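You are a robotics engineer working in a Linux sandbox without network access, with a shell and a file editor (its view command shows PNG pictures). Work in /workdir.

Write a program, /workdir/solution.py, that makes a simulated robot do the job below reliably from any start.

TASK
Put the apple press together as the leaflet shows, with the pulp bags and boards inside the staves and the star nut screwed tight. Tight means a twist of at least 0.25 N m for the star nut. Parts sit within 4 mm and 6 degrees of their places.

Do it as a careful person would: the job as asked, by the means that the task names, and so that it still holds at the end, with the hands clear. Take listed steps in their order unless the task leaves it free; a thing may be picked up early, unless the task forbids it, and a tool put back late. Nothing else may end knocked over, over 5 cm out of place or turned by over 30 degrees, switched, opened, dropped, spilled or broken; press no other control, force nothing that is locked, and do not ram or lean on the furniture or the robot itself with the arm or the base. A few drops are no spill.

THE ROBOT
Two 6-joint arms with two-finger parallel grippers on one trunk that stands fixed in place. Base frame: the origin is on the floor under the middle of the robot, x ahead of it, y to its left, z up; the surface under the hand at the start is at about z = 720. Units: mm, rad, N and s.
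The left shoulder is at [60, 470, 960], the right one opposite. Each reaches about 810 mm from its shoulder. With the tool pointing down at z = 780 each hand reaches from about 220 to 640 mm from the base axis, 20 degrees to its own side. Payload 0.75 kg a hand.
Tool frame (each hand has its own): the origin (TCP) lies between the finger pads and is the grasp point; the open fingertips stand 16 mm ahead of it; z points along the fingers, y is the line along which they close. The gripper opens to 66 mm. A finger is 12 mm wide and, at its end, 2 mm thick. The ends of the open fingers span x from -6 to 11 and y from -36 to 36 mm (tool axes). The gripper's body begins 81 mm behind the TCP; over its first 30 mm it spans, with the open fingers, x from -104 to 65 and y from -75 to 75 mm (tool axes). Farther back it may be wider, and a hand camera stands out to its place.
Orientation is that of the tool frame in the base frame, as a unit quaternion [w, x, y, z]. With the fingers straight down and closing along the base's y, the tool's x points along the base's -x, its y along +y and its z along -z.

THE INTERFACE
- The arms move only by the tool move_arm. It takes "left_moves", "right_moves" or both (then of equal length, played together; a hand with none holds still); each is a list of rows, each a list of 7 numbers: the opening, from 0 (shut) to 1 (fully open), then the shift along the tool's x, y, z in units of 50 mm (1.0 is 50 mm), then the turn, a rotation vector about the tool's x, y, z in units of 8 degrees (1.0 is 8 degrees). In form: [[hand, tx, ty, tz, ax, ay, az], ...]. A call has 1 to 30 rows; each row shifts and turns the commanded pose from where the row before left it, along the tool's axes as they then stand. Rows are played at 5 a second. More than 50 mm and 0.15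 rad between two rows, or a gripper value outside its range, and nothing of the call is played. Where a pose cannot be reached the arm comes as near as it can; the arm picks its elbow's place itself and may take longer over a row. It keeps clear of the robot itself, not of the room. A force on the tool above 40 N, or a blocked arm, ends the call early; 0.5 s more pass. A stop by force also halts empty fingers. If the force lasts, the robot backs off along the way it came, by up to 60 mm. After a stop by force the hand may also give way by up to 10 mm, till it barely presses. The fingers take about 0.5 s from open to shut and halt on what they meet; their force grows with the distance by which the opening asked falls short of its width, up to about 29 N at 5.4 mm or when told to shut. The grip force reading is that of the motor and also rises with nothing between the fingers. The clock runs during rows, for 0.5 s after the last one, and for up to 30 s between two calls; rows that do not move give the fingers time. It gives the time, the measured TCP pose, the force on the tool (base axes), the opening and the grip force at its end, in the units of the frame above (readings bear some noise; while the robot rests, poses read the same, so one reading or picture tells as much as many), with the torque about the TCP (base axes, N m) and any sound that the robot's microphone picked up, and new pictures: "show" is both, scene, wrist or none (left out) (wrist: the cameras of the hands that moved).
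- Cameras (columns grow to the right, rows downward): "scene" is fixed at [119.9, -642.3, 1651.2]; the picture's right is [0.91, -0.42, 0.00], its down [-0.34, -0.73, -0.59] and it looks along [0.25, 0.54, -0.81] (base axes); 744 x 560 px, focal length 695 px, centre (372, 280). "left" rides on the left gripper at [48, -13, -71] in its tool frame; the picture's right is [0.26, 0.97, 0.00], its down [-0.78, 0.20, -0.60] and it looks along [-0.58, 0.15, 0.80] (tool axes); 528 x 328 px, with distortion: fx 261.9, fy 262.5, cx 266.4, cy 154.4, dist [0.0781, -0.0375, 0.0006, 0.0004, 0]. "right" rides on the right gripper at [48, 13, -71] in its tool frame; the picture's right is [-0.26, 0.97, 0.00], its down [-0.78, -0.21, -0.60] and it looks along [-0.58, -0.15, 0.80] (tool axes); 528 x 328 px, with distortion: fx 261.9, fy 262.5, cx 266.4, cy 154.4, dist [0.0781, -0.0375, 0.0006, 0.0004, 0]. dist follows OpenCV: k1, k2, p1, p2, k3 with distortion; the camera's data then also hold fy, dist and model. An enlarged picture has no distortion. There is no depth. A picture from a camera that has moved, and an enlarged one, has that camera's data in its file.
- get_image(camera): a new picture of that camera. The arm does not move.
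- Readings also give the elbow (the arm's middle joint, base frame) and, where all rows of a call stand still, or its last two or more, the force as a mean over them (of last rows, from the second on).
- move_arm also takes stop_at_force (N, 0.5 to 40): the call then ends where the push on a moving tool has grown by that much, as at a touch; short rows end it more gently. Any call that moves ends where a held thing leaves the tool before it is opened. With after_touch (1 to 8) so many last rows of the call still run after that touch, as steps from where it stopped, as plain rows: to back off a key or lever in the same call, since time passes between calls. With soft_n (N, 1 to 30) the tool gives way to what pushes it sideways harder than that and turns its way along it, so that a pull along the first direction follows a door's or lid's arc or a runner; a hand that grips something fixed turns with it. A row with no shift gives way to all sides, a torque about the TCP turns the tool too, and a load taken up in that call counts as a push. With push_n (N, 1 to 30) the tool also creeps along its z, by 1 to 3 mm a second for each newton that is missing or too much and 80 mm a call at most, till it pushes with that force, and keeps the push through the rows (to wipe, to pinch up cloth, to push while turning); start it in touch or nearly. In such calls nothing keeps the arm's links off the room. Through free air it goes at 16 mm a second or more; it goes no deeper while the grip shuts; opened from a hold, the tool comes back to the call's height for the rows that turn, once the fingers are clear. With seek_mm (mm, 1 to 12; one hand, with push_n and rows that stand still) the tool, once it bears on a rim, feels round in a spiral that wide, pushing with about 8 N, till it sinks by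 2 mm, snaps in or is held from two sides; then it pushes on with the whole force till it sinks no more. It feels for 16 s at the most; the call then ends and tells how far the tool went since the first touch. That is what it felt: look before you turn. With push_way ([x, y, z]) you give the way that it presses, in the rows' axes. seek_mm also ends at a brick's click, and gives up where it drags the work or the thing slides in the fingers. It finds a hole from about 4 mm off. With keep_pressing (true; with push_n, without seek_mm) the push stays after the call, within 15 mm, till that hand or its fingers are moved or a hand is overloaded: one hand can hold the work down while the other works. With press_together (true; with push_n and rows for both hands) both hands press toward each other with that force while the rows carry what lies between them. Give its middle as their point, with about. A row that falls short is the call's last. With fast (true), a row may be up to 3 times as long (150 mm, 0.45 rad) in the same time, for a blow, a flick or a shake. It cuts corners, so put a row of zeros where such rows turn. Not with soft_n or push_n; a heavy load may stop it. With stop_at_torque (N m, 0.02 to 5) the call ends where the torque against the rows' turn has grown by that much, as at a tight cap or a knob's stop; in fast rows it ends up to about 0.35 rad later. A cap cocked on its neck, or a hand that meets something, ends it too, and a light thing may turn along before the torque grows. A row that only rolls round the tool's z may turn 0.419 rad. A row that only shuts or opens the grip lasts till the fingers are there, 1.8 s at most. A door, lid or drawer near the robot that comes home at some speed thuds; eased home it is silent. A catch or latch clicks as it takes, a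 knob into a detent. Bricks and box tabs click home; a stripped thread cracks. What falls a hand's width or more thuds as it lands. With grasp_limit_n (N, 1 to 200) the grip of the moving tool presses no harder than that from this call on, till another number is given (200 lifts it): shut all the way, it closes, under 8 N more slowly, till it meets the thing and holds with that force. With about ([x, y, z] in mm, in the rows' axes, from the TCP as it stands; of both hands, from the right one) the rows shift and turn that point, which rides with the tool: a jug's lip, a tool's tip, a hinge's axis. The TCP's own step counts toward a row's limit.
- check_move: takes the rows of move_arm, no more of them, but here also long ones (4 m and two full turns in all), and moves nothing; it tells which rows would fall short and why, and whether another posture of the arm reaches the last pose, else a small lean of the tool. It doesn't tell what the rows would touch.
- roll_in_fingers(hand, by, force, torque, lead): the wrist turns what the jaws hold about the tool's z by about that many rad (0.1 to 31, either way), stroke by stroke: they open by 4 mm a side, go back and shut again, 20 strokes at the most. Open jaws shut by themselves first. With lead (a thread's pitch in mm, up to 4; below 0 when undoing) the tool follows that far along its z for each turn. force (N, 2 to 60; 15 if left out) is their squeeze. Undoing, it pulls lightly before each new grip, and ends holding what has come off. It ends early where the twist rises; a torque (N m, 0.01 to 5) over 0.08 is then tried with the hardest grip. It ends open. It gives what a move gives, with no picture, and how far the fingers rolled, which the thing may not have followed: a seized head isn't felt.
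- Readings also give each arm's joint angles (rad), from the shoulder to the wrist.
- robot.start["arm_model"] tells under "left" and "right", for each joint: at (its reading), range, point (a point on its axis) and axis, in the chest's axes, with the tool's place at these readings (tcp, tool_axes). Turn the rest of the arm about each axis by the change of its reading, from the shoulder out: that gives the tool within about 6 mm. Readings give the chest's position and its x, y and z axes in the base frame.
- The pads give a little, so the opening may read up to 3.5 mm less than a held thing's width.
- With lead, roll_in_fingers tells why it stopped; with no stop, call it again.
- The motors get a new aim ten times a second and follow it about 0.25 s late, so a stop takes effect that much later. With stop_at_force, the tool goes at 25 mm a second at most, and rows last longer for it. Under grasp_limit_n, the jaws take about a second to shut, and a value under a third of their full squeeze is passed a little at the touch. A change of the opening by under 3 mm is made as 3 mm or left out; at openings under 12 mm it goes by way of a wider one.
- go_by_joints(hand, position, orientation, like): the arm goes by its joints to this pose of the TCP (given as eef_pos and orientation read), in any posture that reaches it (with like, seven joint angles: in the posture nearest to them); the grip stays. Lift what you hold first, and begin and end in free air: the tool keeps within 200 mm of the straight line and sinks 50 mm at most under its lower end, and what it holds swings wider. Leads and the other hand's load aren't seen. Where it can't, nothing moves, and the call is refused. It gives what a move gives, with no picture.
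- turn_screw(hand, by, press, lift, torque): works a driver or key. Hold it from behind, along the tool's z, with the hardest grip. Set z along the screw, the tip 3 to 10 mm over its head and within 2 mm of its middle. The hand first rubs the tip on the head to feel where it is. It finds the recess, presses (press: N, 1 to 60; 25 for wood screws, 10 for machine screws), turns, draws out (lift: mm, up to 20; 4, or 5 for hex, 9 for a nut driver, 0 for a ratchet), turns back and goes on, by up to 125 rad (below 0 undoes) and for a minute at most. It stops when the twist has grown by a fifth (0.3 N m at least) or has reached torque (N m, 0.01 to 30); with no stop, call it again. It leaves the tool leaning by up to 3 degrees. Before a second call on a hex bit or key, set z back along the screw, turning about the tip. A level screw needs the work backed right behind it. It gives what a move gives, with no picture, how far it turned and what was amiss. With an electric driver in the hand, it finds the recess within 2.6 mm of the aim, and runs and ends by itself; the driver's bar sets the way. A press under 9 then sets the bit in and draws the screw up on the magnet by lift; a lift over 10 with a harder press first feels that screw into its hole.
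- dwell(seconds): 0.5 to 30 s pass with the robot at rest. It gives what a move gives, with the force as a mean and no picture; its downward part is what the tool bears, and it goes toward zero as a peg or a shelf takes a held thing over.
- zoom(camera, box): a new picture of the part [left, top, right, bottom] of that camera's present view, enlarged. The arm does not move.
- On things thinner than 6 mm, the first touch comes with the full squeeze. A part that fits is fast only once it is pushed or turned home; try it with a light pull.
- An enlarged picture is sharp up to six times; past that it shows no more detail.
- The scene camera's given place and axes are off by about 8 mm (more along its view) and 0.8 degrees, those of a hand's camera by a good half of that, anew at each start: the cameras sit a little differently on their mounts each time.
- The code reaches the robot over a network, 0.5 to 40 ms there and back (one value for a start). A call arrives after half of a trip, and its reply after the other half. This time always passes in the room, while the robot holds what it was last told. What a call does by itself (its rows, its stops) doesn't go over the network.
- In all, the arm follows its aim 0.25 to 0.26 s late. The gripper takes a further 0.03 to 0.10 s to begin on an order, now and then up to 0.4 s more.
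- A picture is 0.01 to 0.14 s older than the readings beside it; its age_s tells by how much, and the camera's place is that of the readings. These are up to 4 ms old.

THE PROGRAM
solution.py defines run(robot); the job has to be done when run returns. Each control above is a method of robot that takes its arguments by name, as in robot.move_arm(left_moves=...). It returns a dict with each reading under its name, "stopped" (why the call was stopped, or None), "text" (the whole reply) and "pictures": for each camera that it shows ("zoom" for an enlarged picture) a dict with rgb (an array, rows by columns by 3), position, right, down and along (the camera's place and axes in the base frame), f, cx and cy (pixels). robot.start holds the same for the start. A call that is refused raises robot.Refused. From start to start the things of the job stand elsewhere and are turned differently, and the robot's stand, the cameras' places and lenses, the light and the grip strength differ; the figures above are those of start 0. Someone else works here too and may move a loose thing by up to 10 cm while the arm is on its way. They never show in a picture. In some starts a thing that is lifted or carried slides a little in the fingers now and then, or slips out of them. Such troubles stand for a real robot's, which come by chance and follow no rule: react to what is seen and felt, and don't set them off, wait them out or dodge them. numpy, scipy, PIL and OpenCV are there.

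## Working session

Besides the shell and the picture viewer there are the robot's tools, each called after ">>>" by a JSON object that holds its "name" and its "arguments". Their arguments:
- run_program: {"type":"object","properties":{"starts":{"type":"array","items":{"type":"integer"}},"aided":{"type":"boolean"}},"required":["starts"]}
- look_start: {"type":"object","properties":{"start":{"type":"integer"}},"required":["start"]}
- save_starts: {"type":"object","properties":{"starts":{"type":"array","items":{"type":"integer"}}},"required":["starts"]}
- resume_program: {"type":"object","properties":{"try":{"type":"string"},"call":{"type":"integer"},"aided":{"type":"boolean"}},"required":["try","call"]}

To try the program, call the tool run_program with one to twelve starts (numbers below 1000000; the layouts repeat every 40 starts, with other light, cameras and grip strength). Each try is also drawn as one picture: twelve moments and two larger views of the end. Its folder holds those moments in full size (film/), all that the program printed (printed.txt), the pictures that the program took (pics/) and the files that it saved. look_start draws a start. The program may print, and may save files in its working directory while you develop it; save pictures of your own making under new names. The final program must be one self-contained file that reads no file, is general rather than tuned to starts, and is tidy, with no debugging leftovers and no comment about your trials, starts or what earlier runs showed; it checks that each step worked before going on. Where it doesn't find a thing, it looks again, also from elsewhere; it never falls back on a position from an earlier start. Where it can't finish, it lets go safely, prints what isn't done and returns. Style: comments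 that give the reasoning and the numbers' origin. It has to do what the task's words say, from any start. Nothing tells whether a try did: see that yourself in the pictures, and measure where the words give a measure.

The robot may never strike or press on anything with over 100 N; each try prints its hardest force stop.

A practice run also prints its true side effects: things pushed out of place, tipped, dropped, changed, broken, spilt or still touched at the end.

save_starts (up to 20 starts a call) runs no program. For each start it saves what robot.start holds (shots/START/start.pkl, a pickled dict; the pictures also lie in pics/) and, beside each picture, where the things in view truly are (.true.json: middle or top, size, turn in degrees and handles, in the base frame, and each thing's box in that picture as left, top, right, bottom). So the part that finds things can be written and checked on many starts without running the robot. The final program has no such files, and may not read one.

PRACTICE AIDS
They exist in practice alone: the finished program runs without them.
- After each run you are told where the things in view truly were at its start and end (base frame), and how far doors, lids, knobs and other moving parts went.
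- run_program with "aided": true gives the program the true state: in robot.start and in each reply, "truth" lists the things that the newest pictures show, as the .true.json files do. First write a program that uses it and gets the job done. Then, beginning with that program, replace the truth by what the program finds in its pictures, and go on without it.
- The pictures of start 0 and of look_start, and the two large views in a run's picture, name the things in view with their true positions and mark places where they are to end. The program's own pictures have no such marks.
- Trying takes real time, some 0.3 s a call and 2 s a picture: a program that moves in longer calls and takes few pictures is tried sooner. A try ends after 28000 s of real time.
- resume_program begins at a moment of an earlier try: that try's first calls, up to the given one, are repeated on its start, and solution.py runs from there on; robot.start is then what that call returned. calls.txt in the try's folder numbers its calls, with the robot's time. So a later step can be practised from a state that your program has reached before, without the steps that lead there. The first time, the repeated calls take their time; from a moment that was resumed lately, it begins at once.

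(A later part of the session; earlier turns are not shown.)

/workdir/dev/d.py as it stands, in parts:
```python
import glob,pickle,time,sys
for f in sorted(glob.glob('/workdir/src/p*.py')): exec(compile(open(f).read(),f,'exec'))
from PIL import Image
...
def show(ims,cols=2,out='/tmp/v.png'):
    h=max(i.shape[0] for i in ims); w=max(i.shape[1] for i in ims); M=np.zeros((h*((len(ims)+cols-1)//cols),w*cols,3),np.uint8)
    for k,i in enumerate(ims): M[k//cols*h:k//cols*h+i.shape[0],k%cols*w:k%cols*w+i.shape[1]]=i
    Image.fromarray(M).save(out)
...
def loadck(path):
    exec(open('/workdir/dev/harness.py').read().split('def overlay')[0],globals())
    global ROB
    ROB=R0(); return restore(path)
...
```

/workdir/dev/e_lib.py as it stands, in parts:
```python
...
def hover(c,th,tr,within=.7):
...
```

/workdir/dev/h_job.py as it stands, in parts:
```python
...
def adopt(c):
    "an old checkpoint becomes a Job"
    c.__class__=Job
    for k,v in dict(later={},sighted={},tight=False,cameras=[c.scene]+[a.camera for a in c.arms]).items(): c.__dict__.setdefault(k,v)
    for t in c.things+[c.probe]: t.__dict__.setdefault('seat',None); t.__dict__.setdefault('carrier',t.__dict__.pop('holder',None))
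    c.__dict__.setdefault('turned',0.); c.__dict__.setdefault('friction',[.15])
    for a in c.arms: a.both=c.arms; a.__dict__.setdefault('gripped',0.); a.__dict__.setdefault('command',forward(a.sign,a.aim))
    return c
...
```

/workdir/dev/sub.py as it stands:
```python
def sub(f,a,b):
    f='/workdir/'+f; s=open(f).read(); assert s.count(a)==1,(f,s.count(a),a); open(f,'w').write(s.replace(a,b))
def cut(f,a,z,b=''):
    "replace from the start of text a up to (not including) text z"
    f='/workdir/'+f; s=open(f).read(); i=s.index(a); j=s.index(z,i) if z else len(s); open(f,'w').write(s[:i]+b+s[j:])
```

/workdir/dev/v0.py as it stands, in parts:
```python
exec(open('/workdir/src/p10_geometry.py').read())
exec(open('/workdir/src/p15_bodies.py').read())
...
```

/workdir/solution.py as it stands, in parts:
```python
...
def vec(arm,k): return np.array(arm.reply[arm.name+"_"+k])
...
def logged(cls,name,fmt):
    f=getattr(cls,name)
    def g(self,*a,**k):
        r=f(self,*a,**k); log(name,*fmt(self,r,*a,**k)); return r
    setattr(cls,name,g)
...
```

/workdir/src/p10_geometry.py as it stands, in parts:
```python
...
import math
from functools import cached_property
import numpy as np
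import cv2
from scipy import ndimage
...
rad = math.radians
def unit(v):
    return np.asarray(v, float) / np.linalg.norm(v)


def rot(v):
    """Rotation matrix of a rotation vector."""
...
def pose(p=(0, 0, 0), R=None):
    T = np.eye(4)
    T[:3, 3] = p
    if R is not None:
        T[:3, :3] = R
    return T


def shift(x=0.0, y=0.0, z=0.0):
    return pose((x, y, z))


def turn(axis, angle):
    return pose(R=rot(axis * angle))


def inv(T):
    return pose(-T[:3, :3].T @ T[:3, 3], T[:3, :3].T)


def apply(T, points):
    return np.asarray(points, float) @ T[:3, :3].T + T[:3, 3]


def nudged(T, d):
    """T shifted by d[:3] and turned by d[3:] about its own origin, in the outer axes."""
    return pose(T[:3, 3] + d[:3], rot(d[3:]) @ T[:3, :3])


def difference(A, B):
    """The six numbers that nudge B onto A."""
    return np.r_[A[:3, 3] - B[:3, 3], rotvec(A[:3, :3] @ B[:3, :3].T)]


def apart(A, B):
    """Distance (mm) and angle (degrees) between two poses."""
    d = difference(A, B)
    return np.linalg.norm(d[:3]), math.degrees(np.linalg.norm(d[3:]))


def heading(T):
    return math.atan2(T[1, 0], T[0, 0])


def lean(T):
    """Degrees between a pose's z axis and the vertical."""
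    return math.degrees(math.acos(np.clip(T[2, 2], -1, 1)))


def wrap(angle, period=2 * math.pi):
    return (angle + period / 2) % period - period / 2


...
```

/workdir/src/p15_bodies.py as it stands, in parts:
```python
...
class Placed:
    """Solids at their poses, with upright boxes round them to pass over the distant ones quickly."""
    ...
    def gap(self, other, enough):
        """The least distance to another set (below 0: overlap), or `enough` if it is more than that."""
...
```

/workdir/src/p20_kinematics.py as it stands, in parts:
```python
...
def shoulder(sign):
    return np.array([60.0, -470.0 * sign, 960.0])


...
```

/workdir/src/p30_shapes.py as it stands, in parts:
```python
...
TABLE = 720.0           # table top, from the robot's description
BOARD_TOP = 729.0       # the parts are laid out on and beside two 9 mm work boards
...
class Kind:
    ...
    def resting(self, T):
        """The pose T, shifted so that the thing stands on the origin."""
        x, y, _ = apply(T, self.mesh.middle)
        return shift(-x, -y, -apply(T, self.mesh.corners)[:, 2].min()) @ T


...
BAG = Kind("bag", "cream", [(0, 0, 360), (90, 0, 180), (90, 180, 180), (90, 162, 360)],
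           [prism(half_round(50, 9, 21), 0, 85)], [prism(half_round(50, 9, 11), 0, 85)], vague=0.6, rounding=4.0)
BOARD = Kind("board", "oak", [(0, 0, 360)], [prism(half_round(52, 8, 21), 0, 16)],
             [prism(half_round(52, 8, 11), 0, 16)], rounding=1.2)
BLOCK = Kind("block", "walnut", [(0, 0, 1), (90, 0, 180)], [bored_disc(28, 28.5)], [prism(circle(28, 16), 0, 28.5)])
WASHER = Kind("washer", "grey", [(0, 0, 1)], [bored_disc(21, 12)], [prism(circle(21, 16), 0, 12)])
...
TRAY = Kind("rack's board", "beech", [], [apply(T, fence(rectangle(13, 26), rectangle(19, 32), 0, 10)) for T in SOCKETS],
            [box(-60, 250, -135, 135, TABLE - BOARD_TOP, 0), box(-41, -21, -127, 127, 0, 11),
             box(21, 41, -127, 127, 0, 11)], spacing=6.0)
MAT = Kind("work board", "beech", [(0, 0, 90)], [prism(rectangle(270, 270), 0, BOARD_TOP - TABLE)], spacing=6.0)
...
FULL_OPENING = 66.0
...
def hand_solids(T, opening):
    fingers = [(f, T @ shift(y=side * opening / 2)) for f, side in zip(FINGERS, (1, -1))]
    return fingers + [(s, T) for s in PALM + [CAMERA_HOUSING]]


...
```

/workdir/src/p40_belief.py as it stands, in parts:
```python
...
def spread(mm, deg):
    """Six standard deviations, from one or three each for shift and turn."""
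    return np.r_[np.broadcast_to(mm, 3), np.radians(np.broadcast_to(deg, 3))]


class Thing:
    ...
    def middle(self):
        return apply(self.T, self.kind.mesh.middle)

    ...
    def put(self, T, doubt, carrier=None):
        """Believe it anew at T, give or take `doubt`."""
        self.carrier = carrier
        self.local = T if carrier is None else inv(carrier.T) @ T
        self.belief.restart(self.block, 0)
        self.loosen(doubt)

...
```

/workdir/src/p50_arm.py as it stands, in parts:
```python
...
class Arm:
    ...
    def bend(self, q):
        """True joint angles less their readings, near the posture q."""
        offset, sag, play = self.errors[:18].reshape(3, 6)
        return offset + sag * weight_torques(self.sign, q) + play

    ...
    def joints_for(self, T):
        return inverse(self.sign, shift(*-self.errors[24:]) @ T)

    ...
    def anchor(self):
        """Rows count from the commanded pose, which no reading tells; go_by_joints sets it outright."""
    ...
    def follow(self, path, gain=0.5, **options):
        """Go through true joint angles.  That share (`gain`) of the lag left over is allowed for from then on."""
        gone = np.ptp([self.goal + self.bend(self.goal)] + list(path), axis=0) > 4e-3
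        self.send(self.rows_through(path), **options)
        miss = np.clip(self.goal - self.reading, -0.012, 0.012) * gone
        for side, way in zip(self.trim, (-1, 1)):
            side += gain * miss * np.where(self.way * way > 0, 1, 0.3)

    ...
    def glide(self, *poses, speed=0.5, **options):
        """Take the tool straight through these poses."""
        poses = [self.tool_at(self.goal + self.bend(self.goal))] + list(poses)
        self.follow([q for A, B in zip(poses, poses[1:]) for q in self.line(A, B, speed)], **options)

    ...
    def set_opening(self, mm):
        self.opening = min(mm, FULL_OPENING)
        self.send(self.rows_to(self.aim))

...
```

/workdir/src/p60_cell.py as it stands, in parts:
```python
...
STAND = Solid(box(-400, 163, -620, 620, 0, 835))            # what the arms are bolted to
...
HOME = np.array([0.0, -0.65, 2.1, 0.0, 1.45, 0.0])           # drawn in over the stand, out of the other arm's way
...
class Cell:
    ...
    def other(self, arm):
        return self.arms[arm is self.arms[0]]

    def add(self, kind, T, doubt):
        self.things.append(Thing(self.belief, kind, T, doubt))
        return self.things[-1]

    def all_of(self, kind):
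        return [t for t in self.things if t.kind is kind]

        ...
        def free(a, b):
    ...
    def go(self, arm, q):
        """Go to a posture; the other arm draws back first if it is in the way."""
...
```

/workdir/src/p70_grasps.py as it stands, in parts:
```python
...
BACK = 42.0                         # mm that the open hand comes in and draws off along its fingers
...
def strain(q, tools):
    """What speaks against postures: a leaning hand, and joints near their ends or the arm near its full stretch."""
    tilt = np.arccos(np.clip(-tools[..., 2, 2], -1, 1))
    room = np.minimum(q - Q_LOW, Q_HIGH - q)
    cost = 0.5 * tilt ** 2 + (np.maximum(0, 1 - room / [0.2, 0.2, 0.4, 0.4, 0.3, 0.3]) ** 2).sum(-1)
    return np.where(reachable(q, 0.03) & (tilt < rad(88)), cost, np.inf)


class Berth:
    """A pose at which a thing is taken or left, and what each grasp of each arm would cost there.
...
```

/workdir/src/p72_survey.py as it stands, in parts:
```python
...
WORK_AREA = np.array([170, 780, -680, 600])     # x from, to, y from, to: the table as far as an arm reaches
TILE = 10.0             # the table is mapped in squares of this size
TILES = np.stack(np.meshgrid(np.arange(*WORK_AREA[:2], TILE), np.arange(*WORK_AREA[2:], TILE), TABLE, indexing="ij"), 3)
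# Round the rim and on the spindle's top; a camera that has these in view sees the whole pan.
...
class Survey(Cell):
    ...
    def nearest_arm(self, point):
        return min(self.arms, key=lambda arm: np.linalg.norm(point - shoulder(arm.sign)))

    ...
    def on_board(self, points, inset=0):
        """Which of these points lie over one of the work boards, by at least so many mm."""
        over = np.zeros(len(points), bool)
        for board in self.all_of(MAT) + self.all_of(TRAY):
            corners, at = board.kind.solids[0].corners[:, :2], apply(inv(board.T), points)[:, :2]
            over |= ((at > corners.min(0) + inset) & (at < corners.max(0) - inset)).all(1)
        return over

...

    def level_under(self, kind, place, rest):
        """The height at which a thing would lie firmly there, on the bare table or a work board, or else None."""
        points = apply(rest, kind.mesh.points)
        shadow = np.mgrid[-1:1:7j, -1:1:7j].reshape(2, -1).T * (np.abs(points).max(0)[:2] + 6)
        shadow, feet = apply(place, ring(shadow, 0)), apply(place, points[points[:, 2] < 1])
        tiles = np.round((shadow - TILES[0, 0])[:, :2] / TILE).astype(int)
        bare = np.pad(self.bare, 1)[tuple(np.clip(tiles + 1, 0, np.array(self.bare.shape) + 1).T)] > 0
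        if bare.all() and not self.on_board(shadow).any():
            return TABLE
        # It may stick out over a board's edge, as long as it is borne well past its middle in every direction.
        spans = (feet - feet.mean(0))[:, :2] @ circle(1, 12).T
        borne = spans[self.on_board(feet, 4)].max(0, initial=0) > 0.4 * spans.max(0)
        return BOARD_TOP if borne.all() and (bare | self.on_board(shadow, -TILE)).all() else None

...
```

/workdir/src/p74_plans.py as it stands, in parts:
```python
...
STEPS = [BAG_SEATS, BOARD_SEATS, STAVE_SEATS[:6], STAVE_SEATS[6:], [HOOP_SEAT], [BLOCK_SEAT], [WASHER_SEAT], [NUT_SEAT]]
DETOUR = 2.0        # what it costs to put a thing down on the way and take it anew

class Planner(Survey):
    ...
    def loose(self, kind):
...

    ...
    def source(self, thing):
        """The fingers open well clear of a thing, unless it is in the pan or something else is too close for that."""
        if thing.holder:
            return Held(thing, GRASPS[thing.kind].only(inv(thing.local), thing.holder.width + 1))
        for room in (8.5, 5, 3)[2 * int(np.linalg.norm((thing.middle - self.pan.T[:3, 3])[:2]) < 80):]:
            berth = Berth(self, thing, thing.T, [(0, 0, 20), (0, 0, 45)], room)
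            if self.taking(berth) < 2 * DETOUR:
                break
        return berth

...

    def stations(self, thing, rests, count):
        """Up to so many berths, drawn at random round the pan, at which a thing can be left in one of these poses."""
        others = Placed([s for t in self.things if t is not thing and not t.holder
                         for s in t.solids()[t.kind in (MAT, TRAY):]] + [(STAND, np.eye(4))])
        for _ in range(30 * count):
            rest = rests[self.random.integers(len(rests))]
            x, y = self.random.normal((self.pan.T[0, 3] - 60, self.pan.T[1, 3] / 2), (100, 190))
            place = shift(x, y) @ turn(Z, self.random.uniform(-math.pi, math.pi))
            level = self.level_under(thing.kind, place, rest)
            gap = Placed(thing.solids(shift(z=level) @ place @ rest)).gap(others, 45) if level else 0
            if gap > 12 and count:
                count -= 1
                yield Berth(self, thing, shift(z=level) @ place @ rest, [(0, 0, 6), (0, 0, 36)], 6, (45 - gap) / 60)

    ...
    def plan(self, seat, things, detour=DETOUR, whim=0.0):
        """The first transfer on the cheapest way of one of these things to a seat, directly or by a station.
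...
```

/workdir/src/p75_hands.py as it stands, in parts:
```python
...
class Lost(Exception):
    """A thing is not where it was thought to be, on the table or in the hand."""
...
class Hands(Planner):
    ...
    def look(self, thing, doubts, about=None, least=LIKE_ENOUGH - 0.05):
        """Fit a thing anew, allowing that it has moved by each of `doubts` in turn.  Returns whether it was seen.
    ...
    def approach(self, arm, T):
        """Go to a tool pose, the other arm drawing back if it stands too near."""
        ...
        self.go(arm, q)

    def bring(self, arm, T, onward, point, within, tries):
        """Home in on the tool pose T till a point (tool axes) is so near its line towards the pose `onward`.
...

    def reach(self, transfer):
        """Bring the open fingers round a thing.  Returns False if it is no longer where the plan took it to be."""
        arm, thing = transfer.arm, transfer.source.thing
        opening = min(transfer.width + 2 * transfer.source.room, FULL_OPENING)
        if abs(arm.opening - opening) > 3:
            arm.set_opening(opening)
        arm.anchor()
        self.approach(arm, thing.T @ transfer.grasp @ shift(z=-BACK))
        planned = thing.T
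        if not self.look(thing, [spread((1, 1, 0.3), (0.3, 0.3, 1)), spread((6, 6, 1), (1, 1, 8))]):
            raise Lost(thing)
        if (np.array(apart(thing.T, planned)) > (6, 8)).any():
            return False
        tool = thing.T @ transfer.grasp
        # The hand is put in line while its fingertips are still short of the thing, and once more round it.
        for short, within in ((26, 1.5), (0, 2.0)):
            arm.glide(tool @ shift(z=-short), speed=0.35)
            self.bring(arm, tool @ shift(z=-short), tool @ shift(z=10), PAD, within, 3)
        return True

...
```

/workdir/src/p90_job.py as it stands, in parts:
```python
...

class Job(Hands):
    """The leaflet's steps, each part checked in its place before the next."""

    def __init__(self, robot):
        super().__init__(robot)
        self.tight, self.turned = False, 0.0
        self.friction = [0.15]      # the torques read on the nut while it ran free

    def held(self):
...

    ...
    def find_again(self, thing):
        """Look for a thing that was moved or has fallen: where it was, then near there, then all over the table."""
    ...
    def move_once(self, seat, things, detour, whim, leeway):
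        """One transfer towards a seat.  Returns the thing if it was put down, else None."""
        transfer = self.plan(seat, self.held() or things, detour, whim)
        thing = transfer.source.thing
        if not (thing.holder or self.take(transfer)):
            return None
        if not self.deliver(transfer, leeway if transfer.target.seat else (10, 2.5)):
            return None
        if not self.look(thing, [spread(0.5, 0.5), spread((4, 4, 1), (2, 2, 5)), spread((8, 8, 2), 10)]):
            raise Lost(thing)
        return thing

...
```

```bash
cd /workdir && grep -vE "  fit" runs/059_start7/log.txt | sed -E 's/ +/ /g' | cut -c1-170; ls runs/059_start7; grep -vE "  fit" runs/060_start6/log.txt | sed -E 's/ +/ /g' | cut -c1-170; ls runs/04[23]_*/ck_*.pkl | awk -F/ '{print $2}' | sort | uniq -c
```

```text
 100 178 restored /workdir/runs/042_start7/ck_100.pkl
 101 182 poke 1 0.37 30
 101 182 poke -1 inf 20.36
 108 0 True
 108 0 bag in mat [ -91.08 -197.55 20.45] axis [ 0.25 -0.97 0.01]
 110 0 poke 1 0.14 30
 110 0 poke -1 0.14 30
 116 0 like 0.66 lean 86.68 edge in bag [ 7.32 22.53 2.39] tips in bag [ 9.05 31.88 91.99]
 116 0 F [ 4.9 -7.1 -4.6] lead [-0.52 10.15 -0.71]
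 117 204 F [ 6. -6. -0.9] lead [-3.05 11.25 -2.33]
 119 0 like 0.63 lean 53.16 edge in bag [ 2.84 29.32 -0.56] tips in bag [12.19 25.62 87.77]
 120 206 F [-5.4 -4. 2.3] lead [-2.66 4.32 -3.78]
 122 0 like 0.34 lean 37.13 edge in bag [ 4.86 15.99 -4.27] tips in bag [13.77 32.66 80.57]
 123 208 F [-7.5 -0.5 10.3] lead [-2.58 -2.73 -3.76]
 125 0 like 0.49 lean 2.08 edge in bag [ 7.74 16.98 1.15] tips in bag [10.73 28.76 88.27]
 126 209 F [-7.6 -5.2 17.6] lead [-4.47 2.89 -5.95]
 128 0 like 0.49 lean 1.07 edge in bag [ 7.8 17.68 -0.25] tips in bag [11.48 29.32 88.31]
 131 0 like 0.56 lean 0.40 edge in bag [ 7.24 16.72 0.47] tips in bag [ 9.21 33.66 124.64]
 134 0 True [ 484.22 -216.73 722.01]
calls.txt
dbg
film
film.png
log.txt
pics
printed.txt
solution.py
 97 172 restored /workdir/runs/042_start6/ck_97.pkl
 98 176 board [ 675.23 -128.75 736.89] taking inf
 98 176 option 0.55 55.44 1 28 -20 25 [ 0.51 1.09 0.87 -0.26 0.74 0.96]
 105 188 bring (tool axes) [ 0.96 -1.67 1.44] -> [-1.24 0.9 -1.1 ] 2
 105 188 F [-7.5 -5.2 3.6] lead [-0.74 -0.39 -1.72]
 106 190 F [-2.9 -1.9 6. ] lead [-2.67 -2.26 -8.48]
 109 191 F [ 9.4 5.4 -0.9] lead [-4.74 -3.3 -8.49]
 112 194 F [ 9.1 5.3 -1.2] lead [-2.33 -3.37 -4.64]
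 115 195 LOST board [ 674.56 -127.89 736.66] 
 121 0 confirm ['board'] false: []
 121 0 FOUND board [ 653.33 -137.57 736.93] lean 0.16
 121 0 moved [-21.23 -9.68 0.27] taking inf
 121 0 board [ 715.6 -275.29 735.07] taking inf
 121 0 option 0.31 23.43 1 28 -20 90 [ 0.33 1.05 0.97 -0.3 0.7 2.17]
 129 214 bring (tool axes) [-1.41 -0.9 0.19] -> [ 1.03 -1.57 -0.3 ] 3
 129 214 F [-7.8 -3. 2.8] lead [ 1.39 -1.27 0.4 ]
 130 216 F [-8. -3.4 6.8] lead [-2.36 -2.42 -4.98]
 133 218 F [ 9.8 4.1 -1.7] lead [-3.08 -3.18 -5.84]
 136 220 F [ 6.5 3.1 -2.1] lead [-3.29 -2.01 -5.85]
 139 221 LOST board [ 715.97 -276.13 735.05] 
 143 0 confirm ['board'] false: ['board']
 153 0 cover 5
 153 0 Traceback (most recent call last):
 File "solution.py", line 2832, in run
 arm.glide(shift(z=40)@arm.tool,gain=0); m=th.middle; c.find_again(th); log('moved',th.middle-m,'taking',c.taking(c.source(th)))
 ~~~~~~~~~~~~^^^^
 File "solution.py", line 2709, in _logfa
 def _logfa(s,th): log('LOST',th.kind.name,centre(th),'held' if th.holder else ''); _fa(s,th); log('FOUND',th.kind.name,centre(th),'lean',lean(th.T))
 ~~~^^^^^^
 File "solution.py", line 2424, in find_again
 if not self.hunt([thing], self.cover(region, 3), region):
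 ~~~~~~~~~^^^^^^^^^^^^^^^^^^^^^^^^^^^^^^^^^^^^^^^^
 File "solution.py", line 1824, in hunt
 places = {k: [T for value, T in self.candidates(k, pictures, region, 3 + 3 * sum(t.kind is k for t in things))
 ~~~~~~~~~~~~~~~^^^^^^^^^^^^^^^^^^^^^^^^^^^^^^^^^^^^^^^^^^^^^^^^^^^^^^^^^^^^^^^
 File "solution.py", line 2668, in g
 r=f(self,*a,**k); log(name,*fmt(self,r,*a,**k)); return r
 File "solution.py", line 1719, in candidates
 if near and (kind in (RACK, MAT, LEAFLET) or self.over_table(middle)):
 ~~~~~~~~~~~~~~~^^^^^^^^
 File "solution.py", line 1899, in over_table
 known = [TILES[ndimage.binary_opening(self.bare > 0, iterations=2)]]
 ~~~~~^^^^^^^^^^^^^^^^^^^^^^^^^^^^^^^^^^^^^^^^^^^^^^^^^^^^^
IndexError: boolean index did not match indexed array along axis 0; size of axis is 61 but size of corresponding boolean axis is 55

      1 042_start15
      1 042_start6
      1 042_start7
      4 043_start0
     17 043_start12
     11 043_start14
     21 043_start17
      1 043_start18
     21 043_start2
     16 043_start3
     21 043_start4
     21 043_start9
```

```bash
cd /workdir && cat > src/p80_shoves.py <<'E'


# ------------------------------------------------------------------ shoves
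# What no pinch can get hold of is first moved with the fingertips.  A toppled bag is wider than the fingers open,
# so it is steered to the work board and tipped up over that board's edge.  A flat thing that lies too far out
# is dragged nearer.

TIP = np.array([3.0, 0.0, 16.0])    # midway between the fingers' ends, in the tool's axes
PUSHES = [(length, radius) for length in (30, 70, 120) for radius in (130, -130, 320, -320, 1e5)]


def pointing(tilt, roll=0.0):
    """The tool with its fingertips at the origin, leaning from straight down towards x.  Angles in degrees."""
    return turn(Y, rad(180 - tilt)) @ turn(Z, rad(roll)) @ shift(*-TIP)


def toppled(thing):
    return thing.kind is BAG and 45 < lean(thing.T) < 135


def footing(T, middle, axis):
    """A frame on the table under a point, its x along one of a pose's axes."""
    return shift(*middle[:2], TABLE) @ turn(Z, math.atan2(T[1, axis], T[0, axis]))


class Shove:
    """Tool poses that should leave a thing at `end`: in free air, just short of it, a row apart, and in free air."""

    def __init__(self, cell, thing, tools, opening, end):
        self.thing, self.opening, self.end, self.cost = thing, opening, end, np.inf
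        ways = np.array([tools, tools @ turn(Z, math.pi) @ shift(-2 * TIP[0])])     # the hand either way round
        options = []
        for arm in cell.arms:
            for tools, q in zip(ways, arm.joints_for(ways)):
                if np.abs(np.diff(q, axis=0)).max() < 0.5:
                    options.append((strain(q, tools).max(), arm, tools, q))
        for cost, arm, tools, q in sorted((o for o in options if o[0] < np.inf), key=lambda o: o[0]):
            obstacles = cell.obstacles(None, but=[thing])
            solids = [arm.solids(posture, opening) for posture in [*q[1:-2:3], q[-2], q[-1], q[0]]]
            if all(Placed(s[:2]).gap(obstacles, 2) >= 2 and Placed(s[2:]).gap(obstacles, 8) >= 8 for s in solids):
                self.cost, self.arm, self.tools = cost, arm, tools
                break

    def __bool__(self):
        return bool(self.cost < np.inf)


class Shoves(Hands):
    """Planning and making shoves."""

    def open_lane(self, thing, poses):
        """Whether a thing can slide through these poses, off a work board perhaps, but never against one."""
        others, was_over = self.neighbours(thing), True
        for T in poses:
            corners = apply(T, thing.kind.solids[0].corners)
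            over = self.on_board(corners).any()
            if over > was_over or not self.uncluttered(corners) or Placed(thing.solids(T)).gap(others, 6) < 6:
                return False
            was_over = over
        return True

    # A toppled bag.  `place` is a frame on the table under its middle, with x along its axis either way.

    def tipping(self, bag, place, rest, edge):
        """Push the bag's far end, first till its foot meets the edge and then up and over in an arc about that edge."""
        x, y, _ = (inv(edge) @ place)[:3, 3]
        if not (-120 < x < -40 and abs(y) < 110 and abs(heading(inv(edge) @ place)) < rad(20)):
            return None
        pivot = edge @ shift(0, y, BOARD_TOP - TABLE)
        against = edge @ shift(-42.5, y) @ rest
        end = pivot @ turn(Y, math.pi / 2) @ inv(pivot) @ against
        # The tips start 24 mm up its end face.  The radius keeps them pressing on that face with 5 to 15 N.
        arc = [pivot @ turn(Y, rad(a)) @ shift(-np.interp(a, (10, 45, 80), (80, 78, 84)))
               @ turn(Y, rad(-a)) @ pointing(np.interp(a, (14, 60), (30, 20))) for a in np.linspace(10, 97, 13)]
        start = shift(*(place @ shift(-57, 0, 24) - pivot)[:3, 3]) @ pivot @ pointing(30)
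        run = [nudged(start, difference(arc[0], start) * s) for s in np.arange(0, 1, 7 / apart(arc[0], start)[0])]
        lane = [place @ rest, edge @ shift(-46, y) @ rest]
        if self.open_lane(bag, lane[1:]) and Placed(bag.solids(end)).gap(self.neighbours(bag), 20) >= 20:
            shove = Shove(self, bag, [shift(z=45) @ start] + run + arc + [shift(z=40) @ arc[-1]], 20, end)
            shove.cost += max(abs(y) - 80, 0) / 12       # near a corner, part of it would stand out over the side
            return shove

    def steering(self, bag, place, rest, length, radius):
        """Push the bag's end with the fingertips well apart, so that it follows them round a bend."""
        places = [place @ shift(y=radius) @ turn(Z, s / radius) @ shift(y=-radius) for s in np.arange(-10, length + 1, 5)]
        level = self.level_under(BAG, places[-1], rest)
        if level and self.open_lane(bag, [p @ rest for p in places[2::4] + places[-1:]]):
            tools = [p @ shift(-47, 0, 25) @ pointing(30) for p in places]
            tools = [shift(z=45) @ tools[0]] + tools + [tools[-3], shift(z=45) @ tools[-3]]
            return Shove(self, bag, tools, 44, shift(z=level - TABLE) @ places[-1] @ rest)

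    def righting(self, bag):
        """The first shove on the best way to stand a bag up: pushes back and forth, as in parking, then the tip."""
        mat, = self.all_of(MAT)
        edges = [footing(mat.T, mat.middle, 0) @ turn(Z, rad(90 * k)) @ shift(-135) for k in range(4)]
        place = footing(bag.T, bag.middle, 2)
        rest = inv(place) @ shift(z=TABLE - apply(bag.T, BAG.mesh.corners)[:, 2].min()) @ bag.T
        about = turn(Z, math.pi)
        if not self.on_board(bag.middle[None]):
            self.bare[np.linalg.norm(TILES - place[:3, 3], axis=2) < 85] = 1        # the bag hid these tiles

        def remoteness(place):
            offs = [inv(edge) @ place for edge in edges]
            return min(math.hypot(max(abs(D[0, 3] + 80) - 35, 0), max(abs(D[1, 3]) - 80, 0)) / 50
                       + 2.5 * abs(wrap(heading(D), math.pi)) for D in offs)

        # Best first; a push is only worked out when its turn has come.
        queue, seen, best = [(0, 0, place, rest, None, None)], set(), (np.inf, None)
        while queue and queue[0][0] < best[0] and len(seen) < 600:
            _, cost, place, rest, push, first = queue.pop(0)
            if push:
                shove = self.steering(bag, place, rest, *push)
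                if not shove:
                    continue
                place, cost, first = place @ bend(*push), cost + shove.cost / 2, first or shove
            key = (*np.round(place[:2, 3] / 15), round(heading(place @ rest @ turn(Y, -math.pi / 2)) / rad(10)))
            if key in seen:
                continue
            seen.add(key)
            for place, rest in ((place, rest), (place @ about, about @ rest)):
                for shove in filter(None, (self.tipping(bag, place, rest, edge) for edge in edges)):
                    best = min(best, (cost + shove.cost, first or shove), key=lambda b: b[0])
                for push in PUSHES:
                    further = cost + 1 + push[0] / 200
                    queue.append((further + remoteness(place @ bend(*push)), further, place, rest, push, first))
            queue.sort(key=lambda entry: entry[0])
        return best[1]

    # A flat thing out of reach.

    def holds_on(self, thing, arm):
        """Tool poses and openings with which one pad's edge bears on a thing's top while the other finger hangs free.

        The fingers are slippery but for their pads, which face each other.  So the hand leans and is rolled till
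        one finger is the higher by most of the thing's height.
        """
        points, body = apply(thing.T, thing.kind.mesh.points), Placed(thing.solids())
        top, height = points[points[:, 2] > points[:, 2].max() - 2.5], np.ptp(points[:, 2])
        top = top[::len(top) // 16 + 1]
        away = thing.middle - shoulder(arm.sign)
        for point in top + 9 * np.array([unit((thing.middle - p) * [1, 1, 0]) for p in top]):
            for tilt, aside, roll in itertools.product((28, 36, 44, 52), (0, 20, -20), (90, 60, 120)):
                opening = min(height - 5, 12) / (math.sin(rad(tilt)) * math.sin(rad(roll)))
                T = (pose(point) @ turn(Z, math.atan2(away[1], away[0]) + rad(aside)) @ pointing(tilt, roll)
                     @ shift(y=-opening / 2))
                if opening > 12 and Placed(hand_solids(T, opening)[1:2]).gap(body, 4) >= 4:
                    yield T, opening

    def dragging(self, thing):
        """The drag that best brings a flat thing to where it can be taken."""
        arm, drags = self.nearest_arm(thing.middle), []
        home = unit((shoulder(arm.sign) - thing.middle) * [1, 1, 0])
        place = footing(thing.T, thing.middle, 0)
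        rest = inv(place) @ shift(z=TABLE - apply(thing.T, thing.kind.mesh.corners)[:, 2].min()) @ thing.T
        for degrees, length in itertools.product(range(-90, 91, 30), (40, 70, 100)):
            way = [rot(Z * rad(degrees)) @ home * s for s in np.arange(0, length + 1, 5)]
            end = pose(way[-1]) @ thing.T
            if (self.level_under(thing.kind, pose(way[-1]) @ place, shift(z=-TABLE) @ inv(place) @ shift(z=TABLE) @ place @ rest)
                    and self.open_lane(thing, [pose(w) @ thing.T for w in way[2::2]])):
                taking = min(self.taking(Berth(self, thing, end, [(0, 0, 20), (0, 0, 45)], 8.5)), 3 * DETOUR)
                drags.append((taking + abs(degrees) / 60 - way[-1] @ home / 100, way, end))
        holds = list(self.holds_on(thing, arm))
        for _, way, end in sorted(drags, key=lambda d: d[0])[:4]:
            shoves = [Shove(self, thing, [shift(z=30) @ T, shift(z=8) @ T] + [pose(w) @ T for w in way]
                            + [pose(way[-1] + 40 * Z) @ T], opening, end) for T, opening in holds]
            best = min(shoves, key=lambda s: s.cost, default=None)
            if best:
                best.tools[2:-1] = shift(z=-8) @ best.tools[2:-1]       # the soft arm then presses with about 6 N
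                return best
        return None

    def shove(self, shove):
        arm, thing, tools = shove.arm, shove.thing, shove.tools
        self.go(self.other(arm), HOME)
        if self.hover(arm, tools[0], shove.opening, thing, (3, 4)):
            arm.glide(tools[1], speed=0.3)
            self.bring(arm, tools[1], tools[2], TIP, 1.5, 3)
            arm.glide(tools[2], speed=0.15, gain=0)
            arm.follow(list(arm.joints_for(tools[3:-1])), gain=0)
            arm.glide(tools[-1], speed=0.15, gain=0)
            thing.put(shove.end, spread(4, 4))
            raise Lost(thing)       # nothing is known of where it went till it has been looked for

    def coax(self, things):
        """If none of these things can be taken well as it lies, shove one.  Returns whether that was tried."""
        if any(not toppled(thing) and self.taking(self.source(thing)) < 3 * DETOUR for thing in things):
            return False
        for thing in things:
            flat = thing.kind in (BOARD, BLOCK, WASHER) and not 15 < lean(thing.T) < 165
            shove = self.righting(thing) if toppled(thing) else flat and self.dragging(thing)
            if shove:
                self.shove(shove)
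                return True
        return False
E
```

```text
(no output)
```

```bash
cd /workdir && cat > src/p80_shoves.py <<'E'


# ------------------------------------------------------------------ shoves
# What no pinch can get hold of is first moved with the fingertips.  A toppled bag is wider than the fingers open,
# so it is steered to the work board and tipped up over that board's edge.  A flat thing that lies too far out
# is dragged nearer.

TIP = np.array([3.0, 0.0, 16.0])    # midway between the fingers' ends, in the tool's axes
PUSHES = list(product((30, 70, 120), (130, -130, 320, -320, 1e5)))      # lengths and radii


def pointing(tilt, roll=0.0):
    """The tool with its fingertips at the origin, leaning from straight down towards x.  Angles in degrees."""
    return turn(Y, rad(180 - tilt)) @ turn(Z, rad(roll)) @ shift(*-TIP)


def bend(length, radius):
    """The pose reached by going so far along x while turning left with this radius."""
    return shift(y=radius) @ turn(Z, length / radius) @ shift(y=-radius)


def toppled(thing):
    return thing.kind is BAG and 45 < lean(thing.T) < 135


def footing(thing, axis):
    """A frame on the table under a thing's middle, x along one of the thing's axes, and how it would lie on that."""
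    place = shift(*thing.middle[:2], TABLE) @ turn(Z, math.atan2(thing.T[1, axis], thing.T[0, axis]))
    return place, thing.kind.resting(inv(place) @ thing.T)


class Shove:
    """Tool poses that should leave a thing at `end`: in free air, just short of it, a row apart, and in free air."""

    def __init__(self, cell, thing, tools, opening, end):
        self.thing, self.opening, self.end, self.cost = thing, opening, end, np.inf
        ways = np.array([tools, tools @ shift(*TIP) @ turn(Z, math.pi) @ shift(*-TIP)])     # the hand either way round
        options = [(strain(q, tools).max(), arm, tools, q) for arm in cell.arms
                   for tools, q in zip(ways, arm.joints_for(ways)) if np.abs(np.diff(q, axis=0)).max() < 0.5]
        for cost, arm, tools, q in sorted((o for o in options if o[0] < np.inf), key=lambda o: o[0]):
            obstacles = cell.obstacles(None, but=[thing])
            solids = (arm.solids(posture, opening) for posture in [*q[1:-2:4], *q[[-2, -1, 0]]])
            if all(Placed(s[:2]).gap(obstacles, 2) >= 2 and Placed(s[2:]).gap(obstacles, 8) >= 8 for s in solids):
                self.cost, self.arm, self.tools = cost, arm, tools
                break

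    def __bool__(self):
        return bool(self.cost < np.inf)


class Shoves(Hands):
    """Planning and making shoves."""

    def open_lane(self, thing, poses):
        """Whether a thing can slide on through these poses, off a work board perhaps, but never against one."""
        corners, others = thing.kind.solids[0].corners, self.neighbours(thing)
        was_over = self.on_board(apply(poses[0], corners), 4).any()
        for T in poses[1:]:
            over = self.on_board(apply(T, corners), -3).any()
            if over > was_over or not self.uncluttered(apply(T, corners)) or Placed(thing.solids(T)).gap(others, 6) < 6:
                return False
            was_over = over
        return True

    # A toppled bag.  It lies as `rest` on the frame `place`, and is pushed along that frame's x.

    def tipping(self, bag, place, rest, edge):
        """Push the bag's far end till its foot meets an edge, and on in an arc about that edge till it stands."""
        x, y, _ = (inv(edge) @ place)[:3, 3]
        if not (-120 < x < -40 and abs(y) < 110 and abs(heading(inv(edge) @ place)) < rad(20)):
            return None
        pivot = edge @ shift(0, y, BOARD_TOP - TABLE)
        end = pivot @ turn(Y, math.pi / 2) @ inv(pivot) @ edge @ shift(-42.5, y) @ rest
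        # The tips start 24 mm up its end face, 10 mm short of it.  These radii keep them on it with 5 to 15 N.
        start = pose(apply(place, (-57, 0, 24)), edge[:3, :3]) @ pointing(30)
        arc = [pivot @ pose(rot(Y * rad(a)) @ X * -np.interp(a, (10, 45, 80), (80, 78, 84)))
               @ pointing(np.interp(a, (14, 60), (30, 20))) for a in np.linspace(10, 97, 13)]
        straight = [nudged(start, difference(arc[0], start) * s) for s in np.arange(0, 1, 7 / apart(arc[0], start)[0])]
        if (self.open_lane(bag, [place @ rest, edge @ shift(-47, y) @ rest])
                and Placed(bag.solids(end)).gap(self.neighbours(bag), 20) >= 20):
            shove = Shove(self, bag, [shift(z=45) @ start] + straight + arc + [shift(z=40) @ arc[-1]], 20, end)
            shove.cost += max(abs(y) - 80, 0) / 12       # near a corner, some of it would stand out over the side
            return shove
        return None

    def steering(self, bag, place, rest, length, radius):
        """Push the bag's end with the fingertips well apart, so that it follows them round a bend."""
        places = [place @ bend(s, radius) for s in range(-10, length + 1, 5)]
        level = self.level_under(BAG, places[-1], rest)
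        if level and self.open_lane(bag, [p @ rest for p in places[2::4] + places[-1:]]):
            tools = [p @ shift(-47, 0, 25) @ pointing(30) for p in places + [places[-3]]]
            tools = [shift(z=45) @ tools[0]] + tools + [shift(z=45) @ tools[-1]]
            return Shove(self, bag, tools, 44, shift(z=level - TABLE) @ places[-1] @ rest)
        return None

    def righting(self, bag):
        """The first shove on the best way to stand a bag up: pushes back and forth, as in parking, and the tip."""
        edges = [footing(*self.all_of(MAT), 0)[0] @ turn(Z, rad(90 * k)) @ shift(-135) for k in range(4)]
        about = turn(Z, math.pi)
        if not self.on_board(bag.middle[None]):
            self.bare[np.linalg.norm((TILES - bag.middle)[..., :2], axis=2) < 85] = 1       # the bag hid these tiles

        def remoteness(place):
            return min(math.hypot(max(abs(D[0, 3] + 80) - 35, 0), max(abs(D[1, 3]) - 80, 0)) / 60
                       + 2 * abs(wrap(heading(D), math.pi)) for D in [inv(edge) @ place for edge in edges])

        # The most promising way is followed up first, and a push is worked out only when its turn has come.
        queue, been, best = [(0, 0, *footing(bag, 2), None, None)], set(), (np.inf, None)
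        while queue and queue[0][0] < best[0] and len(been) < 500:
            _, cost, place, rest, push, first = queue.pop(0)
            there = place @ bend(*push) if push else place
            key = (*np.round(there[:2, 3] / 15), round(wrap(heading(there), math.pi) / rad(10)))
            shove = push and key not in been and self.steering(bag, place, rest, *push)
            if push and not shove:
                continue
            been.add(key)
            cost, first = cost + (shove.cost / 2 if push else 0), first or shove
            for place, rest in ((there, rest), (there @ about, about @ rest)):
                for tip in filter(None, (self.tipping(bag, place, rest, edge) for edge in edges)):
                    best = min(best, (cost + tip.cost, first or tip), key=lambda b: b[0])
                for push in PUSHES:
                    further = cost + 1 + push[0] / 200
                    queue.append((further + remoteness(place @ bend(*push)), further, place, rest, push, first))
            queue.sort(key=lambda entry: entry[0])
        return best[1]

    # A flat thing out of reach.

    def holds_on(self, thing, arm):
        """Tool poses and openings with which one pad's edge bears on a thing's top and the other finger hangs free.

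        The fingers are slippery but for their pads, which face each other.  So the hand leans, and is rolled so that
        one finger is the lower by most of the thing's height.
        """
        points, body = apply(thing.T, thing.kind.mesh.points), Placed(thing.solids())
        rim, drop = points[points[:, 2] > points[:, 2].max() - 2.5], min(np.ptp(points[:, 2]) - 5, 12)
        away = thing.middle - shoulder(arm.sign)
        for point in rim[::len(rim) // 16 + 1]:
            point = point + 9 * unit((thing.middle - point) * [1, 1, 0])
            for tilt, aside, roll in product((28, 36, 44, 52), (0, 20, -20), (90, 65, 115)):
                opening = drop / (math.sin(rad(tilt)) * math.sin(rad(roll)))
                T = (pose(point) @ turn(Z, math.atan2(away[1], away[0]) + rad(aside)) @ pointing(tilt, roll)
                     @ shift(y=-opening / 2))
                if opening > 12 and Placed(hand_solids(T, opening)[1:2]).gap(body, 4) >= 4:
                    yield T, opening

    def dragging(self, thing):
        """The drag that best brings a flat thing towards where it can be taken."""
        arm, (place, rest), drags = self.nearest_arm(thing.middle), footing(thing, 0), []
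        home = unit((shoulder(arm.sign) - thing.middle) * [1, 1, 0])
        for degrees, length in product(range(-90, 91, 30), (40, 70, 100)):
            way = [pose(rot(Z * rad(degrees)) @ home * s) for s in range(0, length + 1, 5)]
            if self.level_under(thing.kind, way[-1] @ place, rest) and self.open_lane(thing, way[::2] @ thing.T):
                taking = self.taking(Berth(self, thing, way[-1] @ thing.T, LIFT, 8.5))
                drags.append((min(taking, 3 * DETOUR) + abs(degrees) / 60 - way[-1][:3, 3] @ home / 100, way))
        holds = list(self.holds_on(thing, arm))
        for _, way in sorted(drags, key=lambda d: d[0])[:4]:
            path = np.array([shift(z=30), shift(z=8), *way, shift(z=40) @ way[-1]])
            best = min((Shove(self, thing, path @ T, opening, way[-1] @ thing.T) for T, opening in holds),
                       key=lambda shove: shove.cost, default=None)
            if best:
                best.tools[2:-1] = shift(z=-8) @ best.tools[2:-1]       # the soft arm then presses with about 6 N
                return best
        return None

    def coaxing(self, things):
        """A shove for one of these things, if none of them can be taken well as it lies."""
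        if all(toppled(thing) or self.taking(self.source(thing)) >= 3 * DETOUR for thing in things):
            for thing in things:
                flat = thing.kind in (BOARD, BLOCK, WASHER) and not 15 < lean(thing.T) < 165
                shove = self.righting(thing) if toppled(thing) else flat and self.dragging(thing)
                if shove:
                    return shove
        return None

    def make(self, shove):
        """Returns False if the thing is no longer where the plan took it to be."""
        arm, tools = shove.arm, shove.tools
        self.go(self.other(arm), HOME)
        if not self.hover(arm, tools[0], shove.opening, shove.thing, (3, 4)):
            return False
        arm.glide(tools[1], speed=0.3)
        self.bring(arm, tools[1], tools[3], TIP, 1.5, 3)
        arm.glide(tools[2], speed=0.15, gain=0)
        arm.follow(list(arm.joints_for(tools[3:-1])), gain=0)
        arm.glide(tools[-1], speed=0.15, gain=0)
        shove.thing.put(shove.end, spread(4, 4))
        return True
E
cat > /tmp/e.py <<'E'
exec(open('/workdir/dev/sub.py').read())
sub('p10_geometry',"from functools import cached_property\n","from functools import cached_property\nfrom itertools import product\n")
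sub('p72_survey','''    def level_under(self, kind, place, rest):''','''    def uncluttered(self, points):
        """Whether all these points lie over the bare table or a work board."""
        tiles = np.round((points - TILES[0, 0])[:, :2] / TILE).astype(int)
        bare = np.pad(self.bare, 1)[tuple(np.clip(tiles + 1, 0, np.array(self.bare.shape) + 1).T)] > 0
        return (bare | self.on_board(points, -TILE)).all()

    def level_under(self, kind, place, rest):''')
sub('p72_survey','''        tiles = np.round((shadow - TILES[0, 0])[:, :2] / TILE).astype(int)
        bare = np.pad(self.bare, 1)[tuple(np.clip(tiles + 1, 0, np.array(self.bare.shape) + 1).T)] > 0
        if bare.all() and not self.on_board(shadow).any():
            return TABLE
''','''        if not self.uncluttered(shadow):
            return None
        if not self.on_board(shadow).any():
            return TABLE
''')
sub('p72_survey',"return BOARD_TOP if borne.all() and (bare | self.on_board(shadow, -TILE)).all() else None","return BOARD_TOP if borne.all() else None")
sub('p74_plans',"DETOUR = 2.0 ","LIFT = [(0, 0, 20), (0, 0, 45)]     # the way up from where a thing is taken\nDETOUR = 2.0 ")
sub('p74_plans',"Berth(self, thing, thing.T, [(0, 0, 20), (0, 0, 45)], room)","Berth(self, thing, thing.T, LIFT, room)")
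sub('p74_plans','''    def stations(self, thing, rests, count):''','''    def neighbours(self, thing):
        """All that stands out from the table and the work boards, but for this thing."""
        return Placed([s for t in self.things if t is not thing and not t.holder
                       for s in t.solids()[t.kind in (MAT, TRAY):]] + [(STAND, np.eye(4))])

    def stations(self, thing, rests, count):''')
sub('p74_plans','''        others = Placed([s for t in self.things if t is not thing and not t.holder
                         for s in t.solids()[t.kind in (MAT, TRAY):]] + [(STAND, np.eye(4))])
''','''        others = self.neighbours(thing)
''')
cut('p75_hands','    def reach(self, transfer):','        tool = thing.T @ transfer.grasp\n','''    def hover(self, arm, T, opening, thing, leeway):
        """Go to a tool pose near a thing.  Returns whether that is still within `leeway` (mm, degrees) of its place."""
        if abs(arm.opening - opening) > 3:
            arm.set_opening(opening)
        arm.anchor()
        self.approach(arm, T)
        planned = thing.T
        if not self.look(thing, [spread((1, 1, 0.3), (0.3, 0.3, 1)), spread((6, 6, 1), (1, 1, 8))]):
            raise Lost(thing)
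        return (np.array(apart(thing.T, planned)) < leeway).all()

    def reach(self, transfer):
        """Bring the open fingers round a thing.  Returns False if it is no longer where the plan took it to be."""
        arm, thing = transfer.arm, transfer.source.thing
        opening = min(transfer.width + 2 * transfer.source.room, FULL_OPENING)
        if not self.hover(arm, thing.T @ transfer.grasp @ shift(z=-BACK), opening, thing, (6, 8)):
            return False
''')
sub('p90_job','class Job(Hands):','class Job(Shoves):')
sub('p90_job','''        transfer = self.plan(seat, self.held() or things, detour, whim)
''','''        shove = None if self.held() else self.coaxing(things)
        if shove:
            if self.make(shove):
                self.find_again(shove.thing)
            return None
        transfer = self.plan(seat, self.held() or things, detour, whim)
''')
E
cat dev/sub.py; python /tmp/e.py; sed -n '/def hover/,/def take/p' src/p75_hands.py
```

```text
def sub(f,a,b):
    f='/workdir/'+f; s=open(f).read(); assert s.count(a)==1,(f,s.count(a),a); open(f,'w').write(s.replace(a,b))
def cut(f,a,z,b=''):
    "replace from the start of text a up to (not including) text z"
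    f='/workdir/'+f; s=open(f).read(); i=s.index(a); j=s.index(z,i) if z else len(s); open(f,'w').write(s[:i]+b+s[j:])Traceback (most recent call last):
  File "/tmp/e.py", line 2, in <module>
    sub('p10_geometry',"from functools import cached_property\n","from functools import cached_property\nfrom itertools import product\n")
    ~~~^^^^^^^^^^^^^^^^^^^^^^^^^^^^^^^^^^^^^^^^^^^^^^^^^^^^^^^^^^^^^^^^^^^^^^^^^^^^^^^^^^^^^^^^^^^^^^^^^^^^^^^^^^^^^^^^^^^^^^^^^^^^^^^^^^^
  File "<string>", line 2, in sub
FileNotFoundError: [Errno 2] No such file or directory: '/workdir/p10_geometry'
```

```bash
cd /workdir && cat > dev/sub.py <<'E'
def _p(f): return '/workdir/'+f if '/' in f else '/workdir/src/'+f+'.py'
def sub(f,a,b):
    f=_p(f); s=open(f).read(); assert s.count(a)==1,(f,s.count(a),a); open(f,'w').write(s.replace(a,b))
def cut(f,a,z,b=''):
    "replace from the start of text a up to (not including) text z"
    f=_p(f); s=open(f).read(); i=s.index(a); j=s.index(z,i) if z else len(s); open(f,'w').write(s[:i]+b+s[j:])
E
python /tmp/e.py; sed -n '/def hover/,/def take/p' src/p75_hands.py
cat >> dev/h_job.py <<'E'
logged(Shoves,'make',lambda s,r,sh:(r,sh.arm.name,sh.thing.kind.name,'cost',sh.cost,'w',float(sh.opening),'end',apply(sh.end,sh.thing.kind.mesh.middle),'lean',lean(sh.end),'axis',sh.end[:3,2],'F',vec(sh.arm,'wrist_force')))
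E
sed -i "s/^    c.__class__=Job$/    c.__class__=Job\n    if c.bare.shape!=TILES.shape[:2]: c.bare=np.pad(c.bare,[(0,a-b) for a,b in zip(TILES.shape,c.bare.shape)])/" dev/h_job.py; git -C /workdir log --oneline 2>/dev/null | head -3; grep -n "WORK_AREA =" runs/042_start7/solution.py runs/043_start0/solution.py
```

```text
    def hover(self, arm, T, opening, thing, leeway):
        """Go to a tool pose near a thing.  Returns whether that is still within `leeway` (mm, degrees) of its place."""
        if abs(arm.opening - opening) > 3:
            arm.set_opening(opening)
        arm.anchor()
        self.approach(arm, T)
        planned = thing.T
        if not self.look(thing, [spread((1, 1, 0.3), (0.3, 0.3, 1)), spread((6, 6, 1), (1, 1, 8))]):
            raise Lost(thing)
        return (np.array(apart(thing.T, planned)) < leeway).all()

    def reach(self, transfer):
        """Bring the open fingers round a thing.  Returns False if it is no longer where the plan took it to be."""
        arm, thing = transfer.arm, transfer.source.thing
        opening = min(transfer.width + 2 * transfer.source.room, FULL_OPENING)
        if not self.hover(arm, thing.T @ transfer.grasp @ shift(z=-BACK), opening, thing, (6, 8)):
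            return False
        tool = thing.T @ transfer.grasp
        # The hand is put in line while its fingertips are still short of the thing, and once more round it.
        for short, within in ((26, 1.5), (0, 2.0)):
            arm.glide(tool @ shift(z=-short), speed=0.35)
            self.bring(arm, tool @ shift(z=-short), tool @ shift(z=10), PAD, within, 3)
        return True

    def take(self, transfer):
runs/042_start7/solution.py:1547:WORK_AREA = np.array([190, 740, -680, 600])     # x from, to, y from, to: the table as far as an arm reaches
runs/043_start0/solution.py:1553:WORK_AREA = np.array([190, 740, -680, 600])     # x from, to, y from, to: the table as far as an arm reaches
```

```bash
cd /workdir && sed -i "s/c.bare=np.pad(c.bare,\[(0,a-b) for a,b in zip(TILES.shape,c.bare.shape)\])/c.bare=np.pad(c.bare,[(2,4),(0,0)])/" dev/h_job.py && cat >> dev/d.py <<'E'
def loadjob(p):
    c=loadck('/workdir/runs/'+p); c.__class__=Job
    if c.bare.shape!=TILES.shape[:2]: c.bare=np.pad(c.bare,[(2,4),(0,0)])
    return c
def planview(c,extra=[],out='/tmp/v.png',ret=False):
    im=np.full((640,1300,3),255,np.uint8); px=lambda p:np.int32(np.c_[620-p[:,1],800-p[:,0]])
    for t in TILES[c.bare>0]: u=px(t[None])[0]; im[max(u[1]-5,0):u[1]+5,u[0]-5:u[0]+5]=(200,215,255)
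    for pairs,col in [(t.solids(),(0,0,0)) for t in c.things]+extra:
        for s,T in pairs: cv2.polylines(im,[cv2.convexHull(px(apply(T,s.corners)))],True,col,1)
    if ret: return im
    Image.fromarray(im).save(out)
E
cat > dev/sh1.py <<'E'
exec(open('/workdir/dev/d.py').read())
ims=[]
for ck in ('042_start7/ck_100.pkl','042_start15/ck_95.pkl','042_start6/ck_97.pkl'):
    c=loadjob(ck); ex=[]
    for th in [t for t in c.things if toppled(t)] or c.loose(BOARD):
        T0=th.T
        for k in range(6):
            t0=time.time(); s=c.coaxing([th])
            print(ck,th.kind.name,th.middle,s and (s.arm.name,'%.2f'%s.cost,s.opening,len(s.tools),apply(s.end,th.kind.mesh.middle),round(lean(s.end))),'%.1fs'%(time.time()-t0),flush=True)
            if not s: break
            th.local=s.end; ex.append((th.solids(),(255,0,0))); ex.append((hand_solids(s.tools[1],s.opening)[:2],(0,160,0)))
        th.local=T0
    ims.append(planview(c,ex,ret=True)[:,450:])
show(ims,2)
E
python dev/sh1.py
```

```text
Traceback (most recent call last):
  File "/workdir/dev/sh1.py", line 8, in <module>
    t0=time.time(); s=c.coaxing([th])
                      ~~~~~~~~~^^^^^^
  File "/workdir/src/p80_shoves.py", line 171, in coaxing
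    shove = self.righting(thing) if toppled(thing) else flat and self.dragging(thing)
            ~~~~~~~~~~~~~^^^^^^^
  File "/workdir/src/p80_shoves.py", line 101, in righting
    self.bare[np.linalg.norm((TILES - bag.middle)[..., :2], axis=2) < 85] = 1       # the bag hid these tiles
    ~~~~~~~~~^^^^^^^^^^^^^^^^^^^^^^^^^^^^^^^^^^^^^^^^^^^^^^^^^^^^^^^^^^^^
IndexError: too many indices for array: array is 2-dimensional, but 3 were indexed
```

```bash
cd /workdir && python - <<'E'
exec(open('/workdir/dev/sub.py').read())
sub('p72_survey','''TILES = np.stack(np.meshgrid(np.arange(*WORK_AREA[:2], TILE), np.arange(*WORK_AREA[2:], TILE), TABLE, indexing="ij"), 3)''',
'''TILES = np.array([[(x, y, TABLE) for y in np.arange(*WORK_AREA[2:], TILE)] for x in np.arange(*WORK_AREA[:2], TILE)])''')
E
python dev/sh1.py
```

```text
042_start7/ck_100.pkl bag [ 365.15 -430.29  739.41] ('right', '0.17', 44, 30, array([ 421.58, -535.4 ,  743.61]), 89) 0.8s
042_start7/ck_100.pkl bag [ 421.58 -535.4   743.61] ('right', '0.14', 44, 20, array([ 393.95, -472.  ,  743.61]), 89) 0.1s
042_start7/ck_100.pkl bag [ 393.95 -472.    743.61] ('right', '1.75', 20, 29, array([ 388.7 , -343.12,  771.5 ]), 1) 0.0s
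042_start7/ck_100.pkl bag [ 388.7  -343.12  771.5 ] None 0.0s
042_start15/ck_95.pkl bag [ 265.7  -113.01  742.36] None 0.0s
042_start6/ck_97.pkl board [ 675.23 -128.75  736.89] ('right', '0.44', np.float64(22.04532489682361), 24, array([ 623.75, -214.48,  736.89]), 1) 0.5s
042_start6/ck_97.pkl board [ 623.75 -214.48  736.89] None 0.0s
042_start6/ck_97.pkl board [ 715.53 -275.29  734.95] None 0.1s
```

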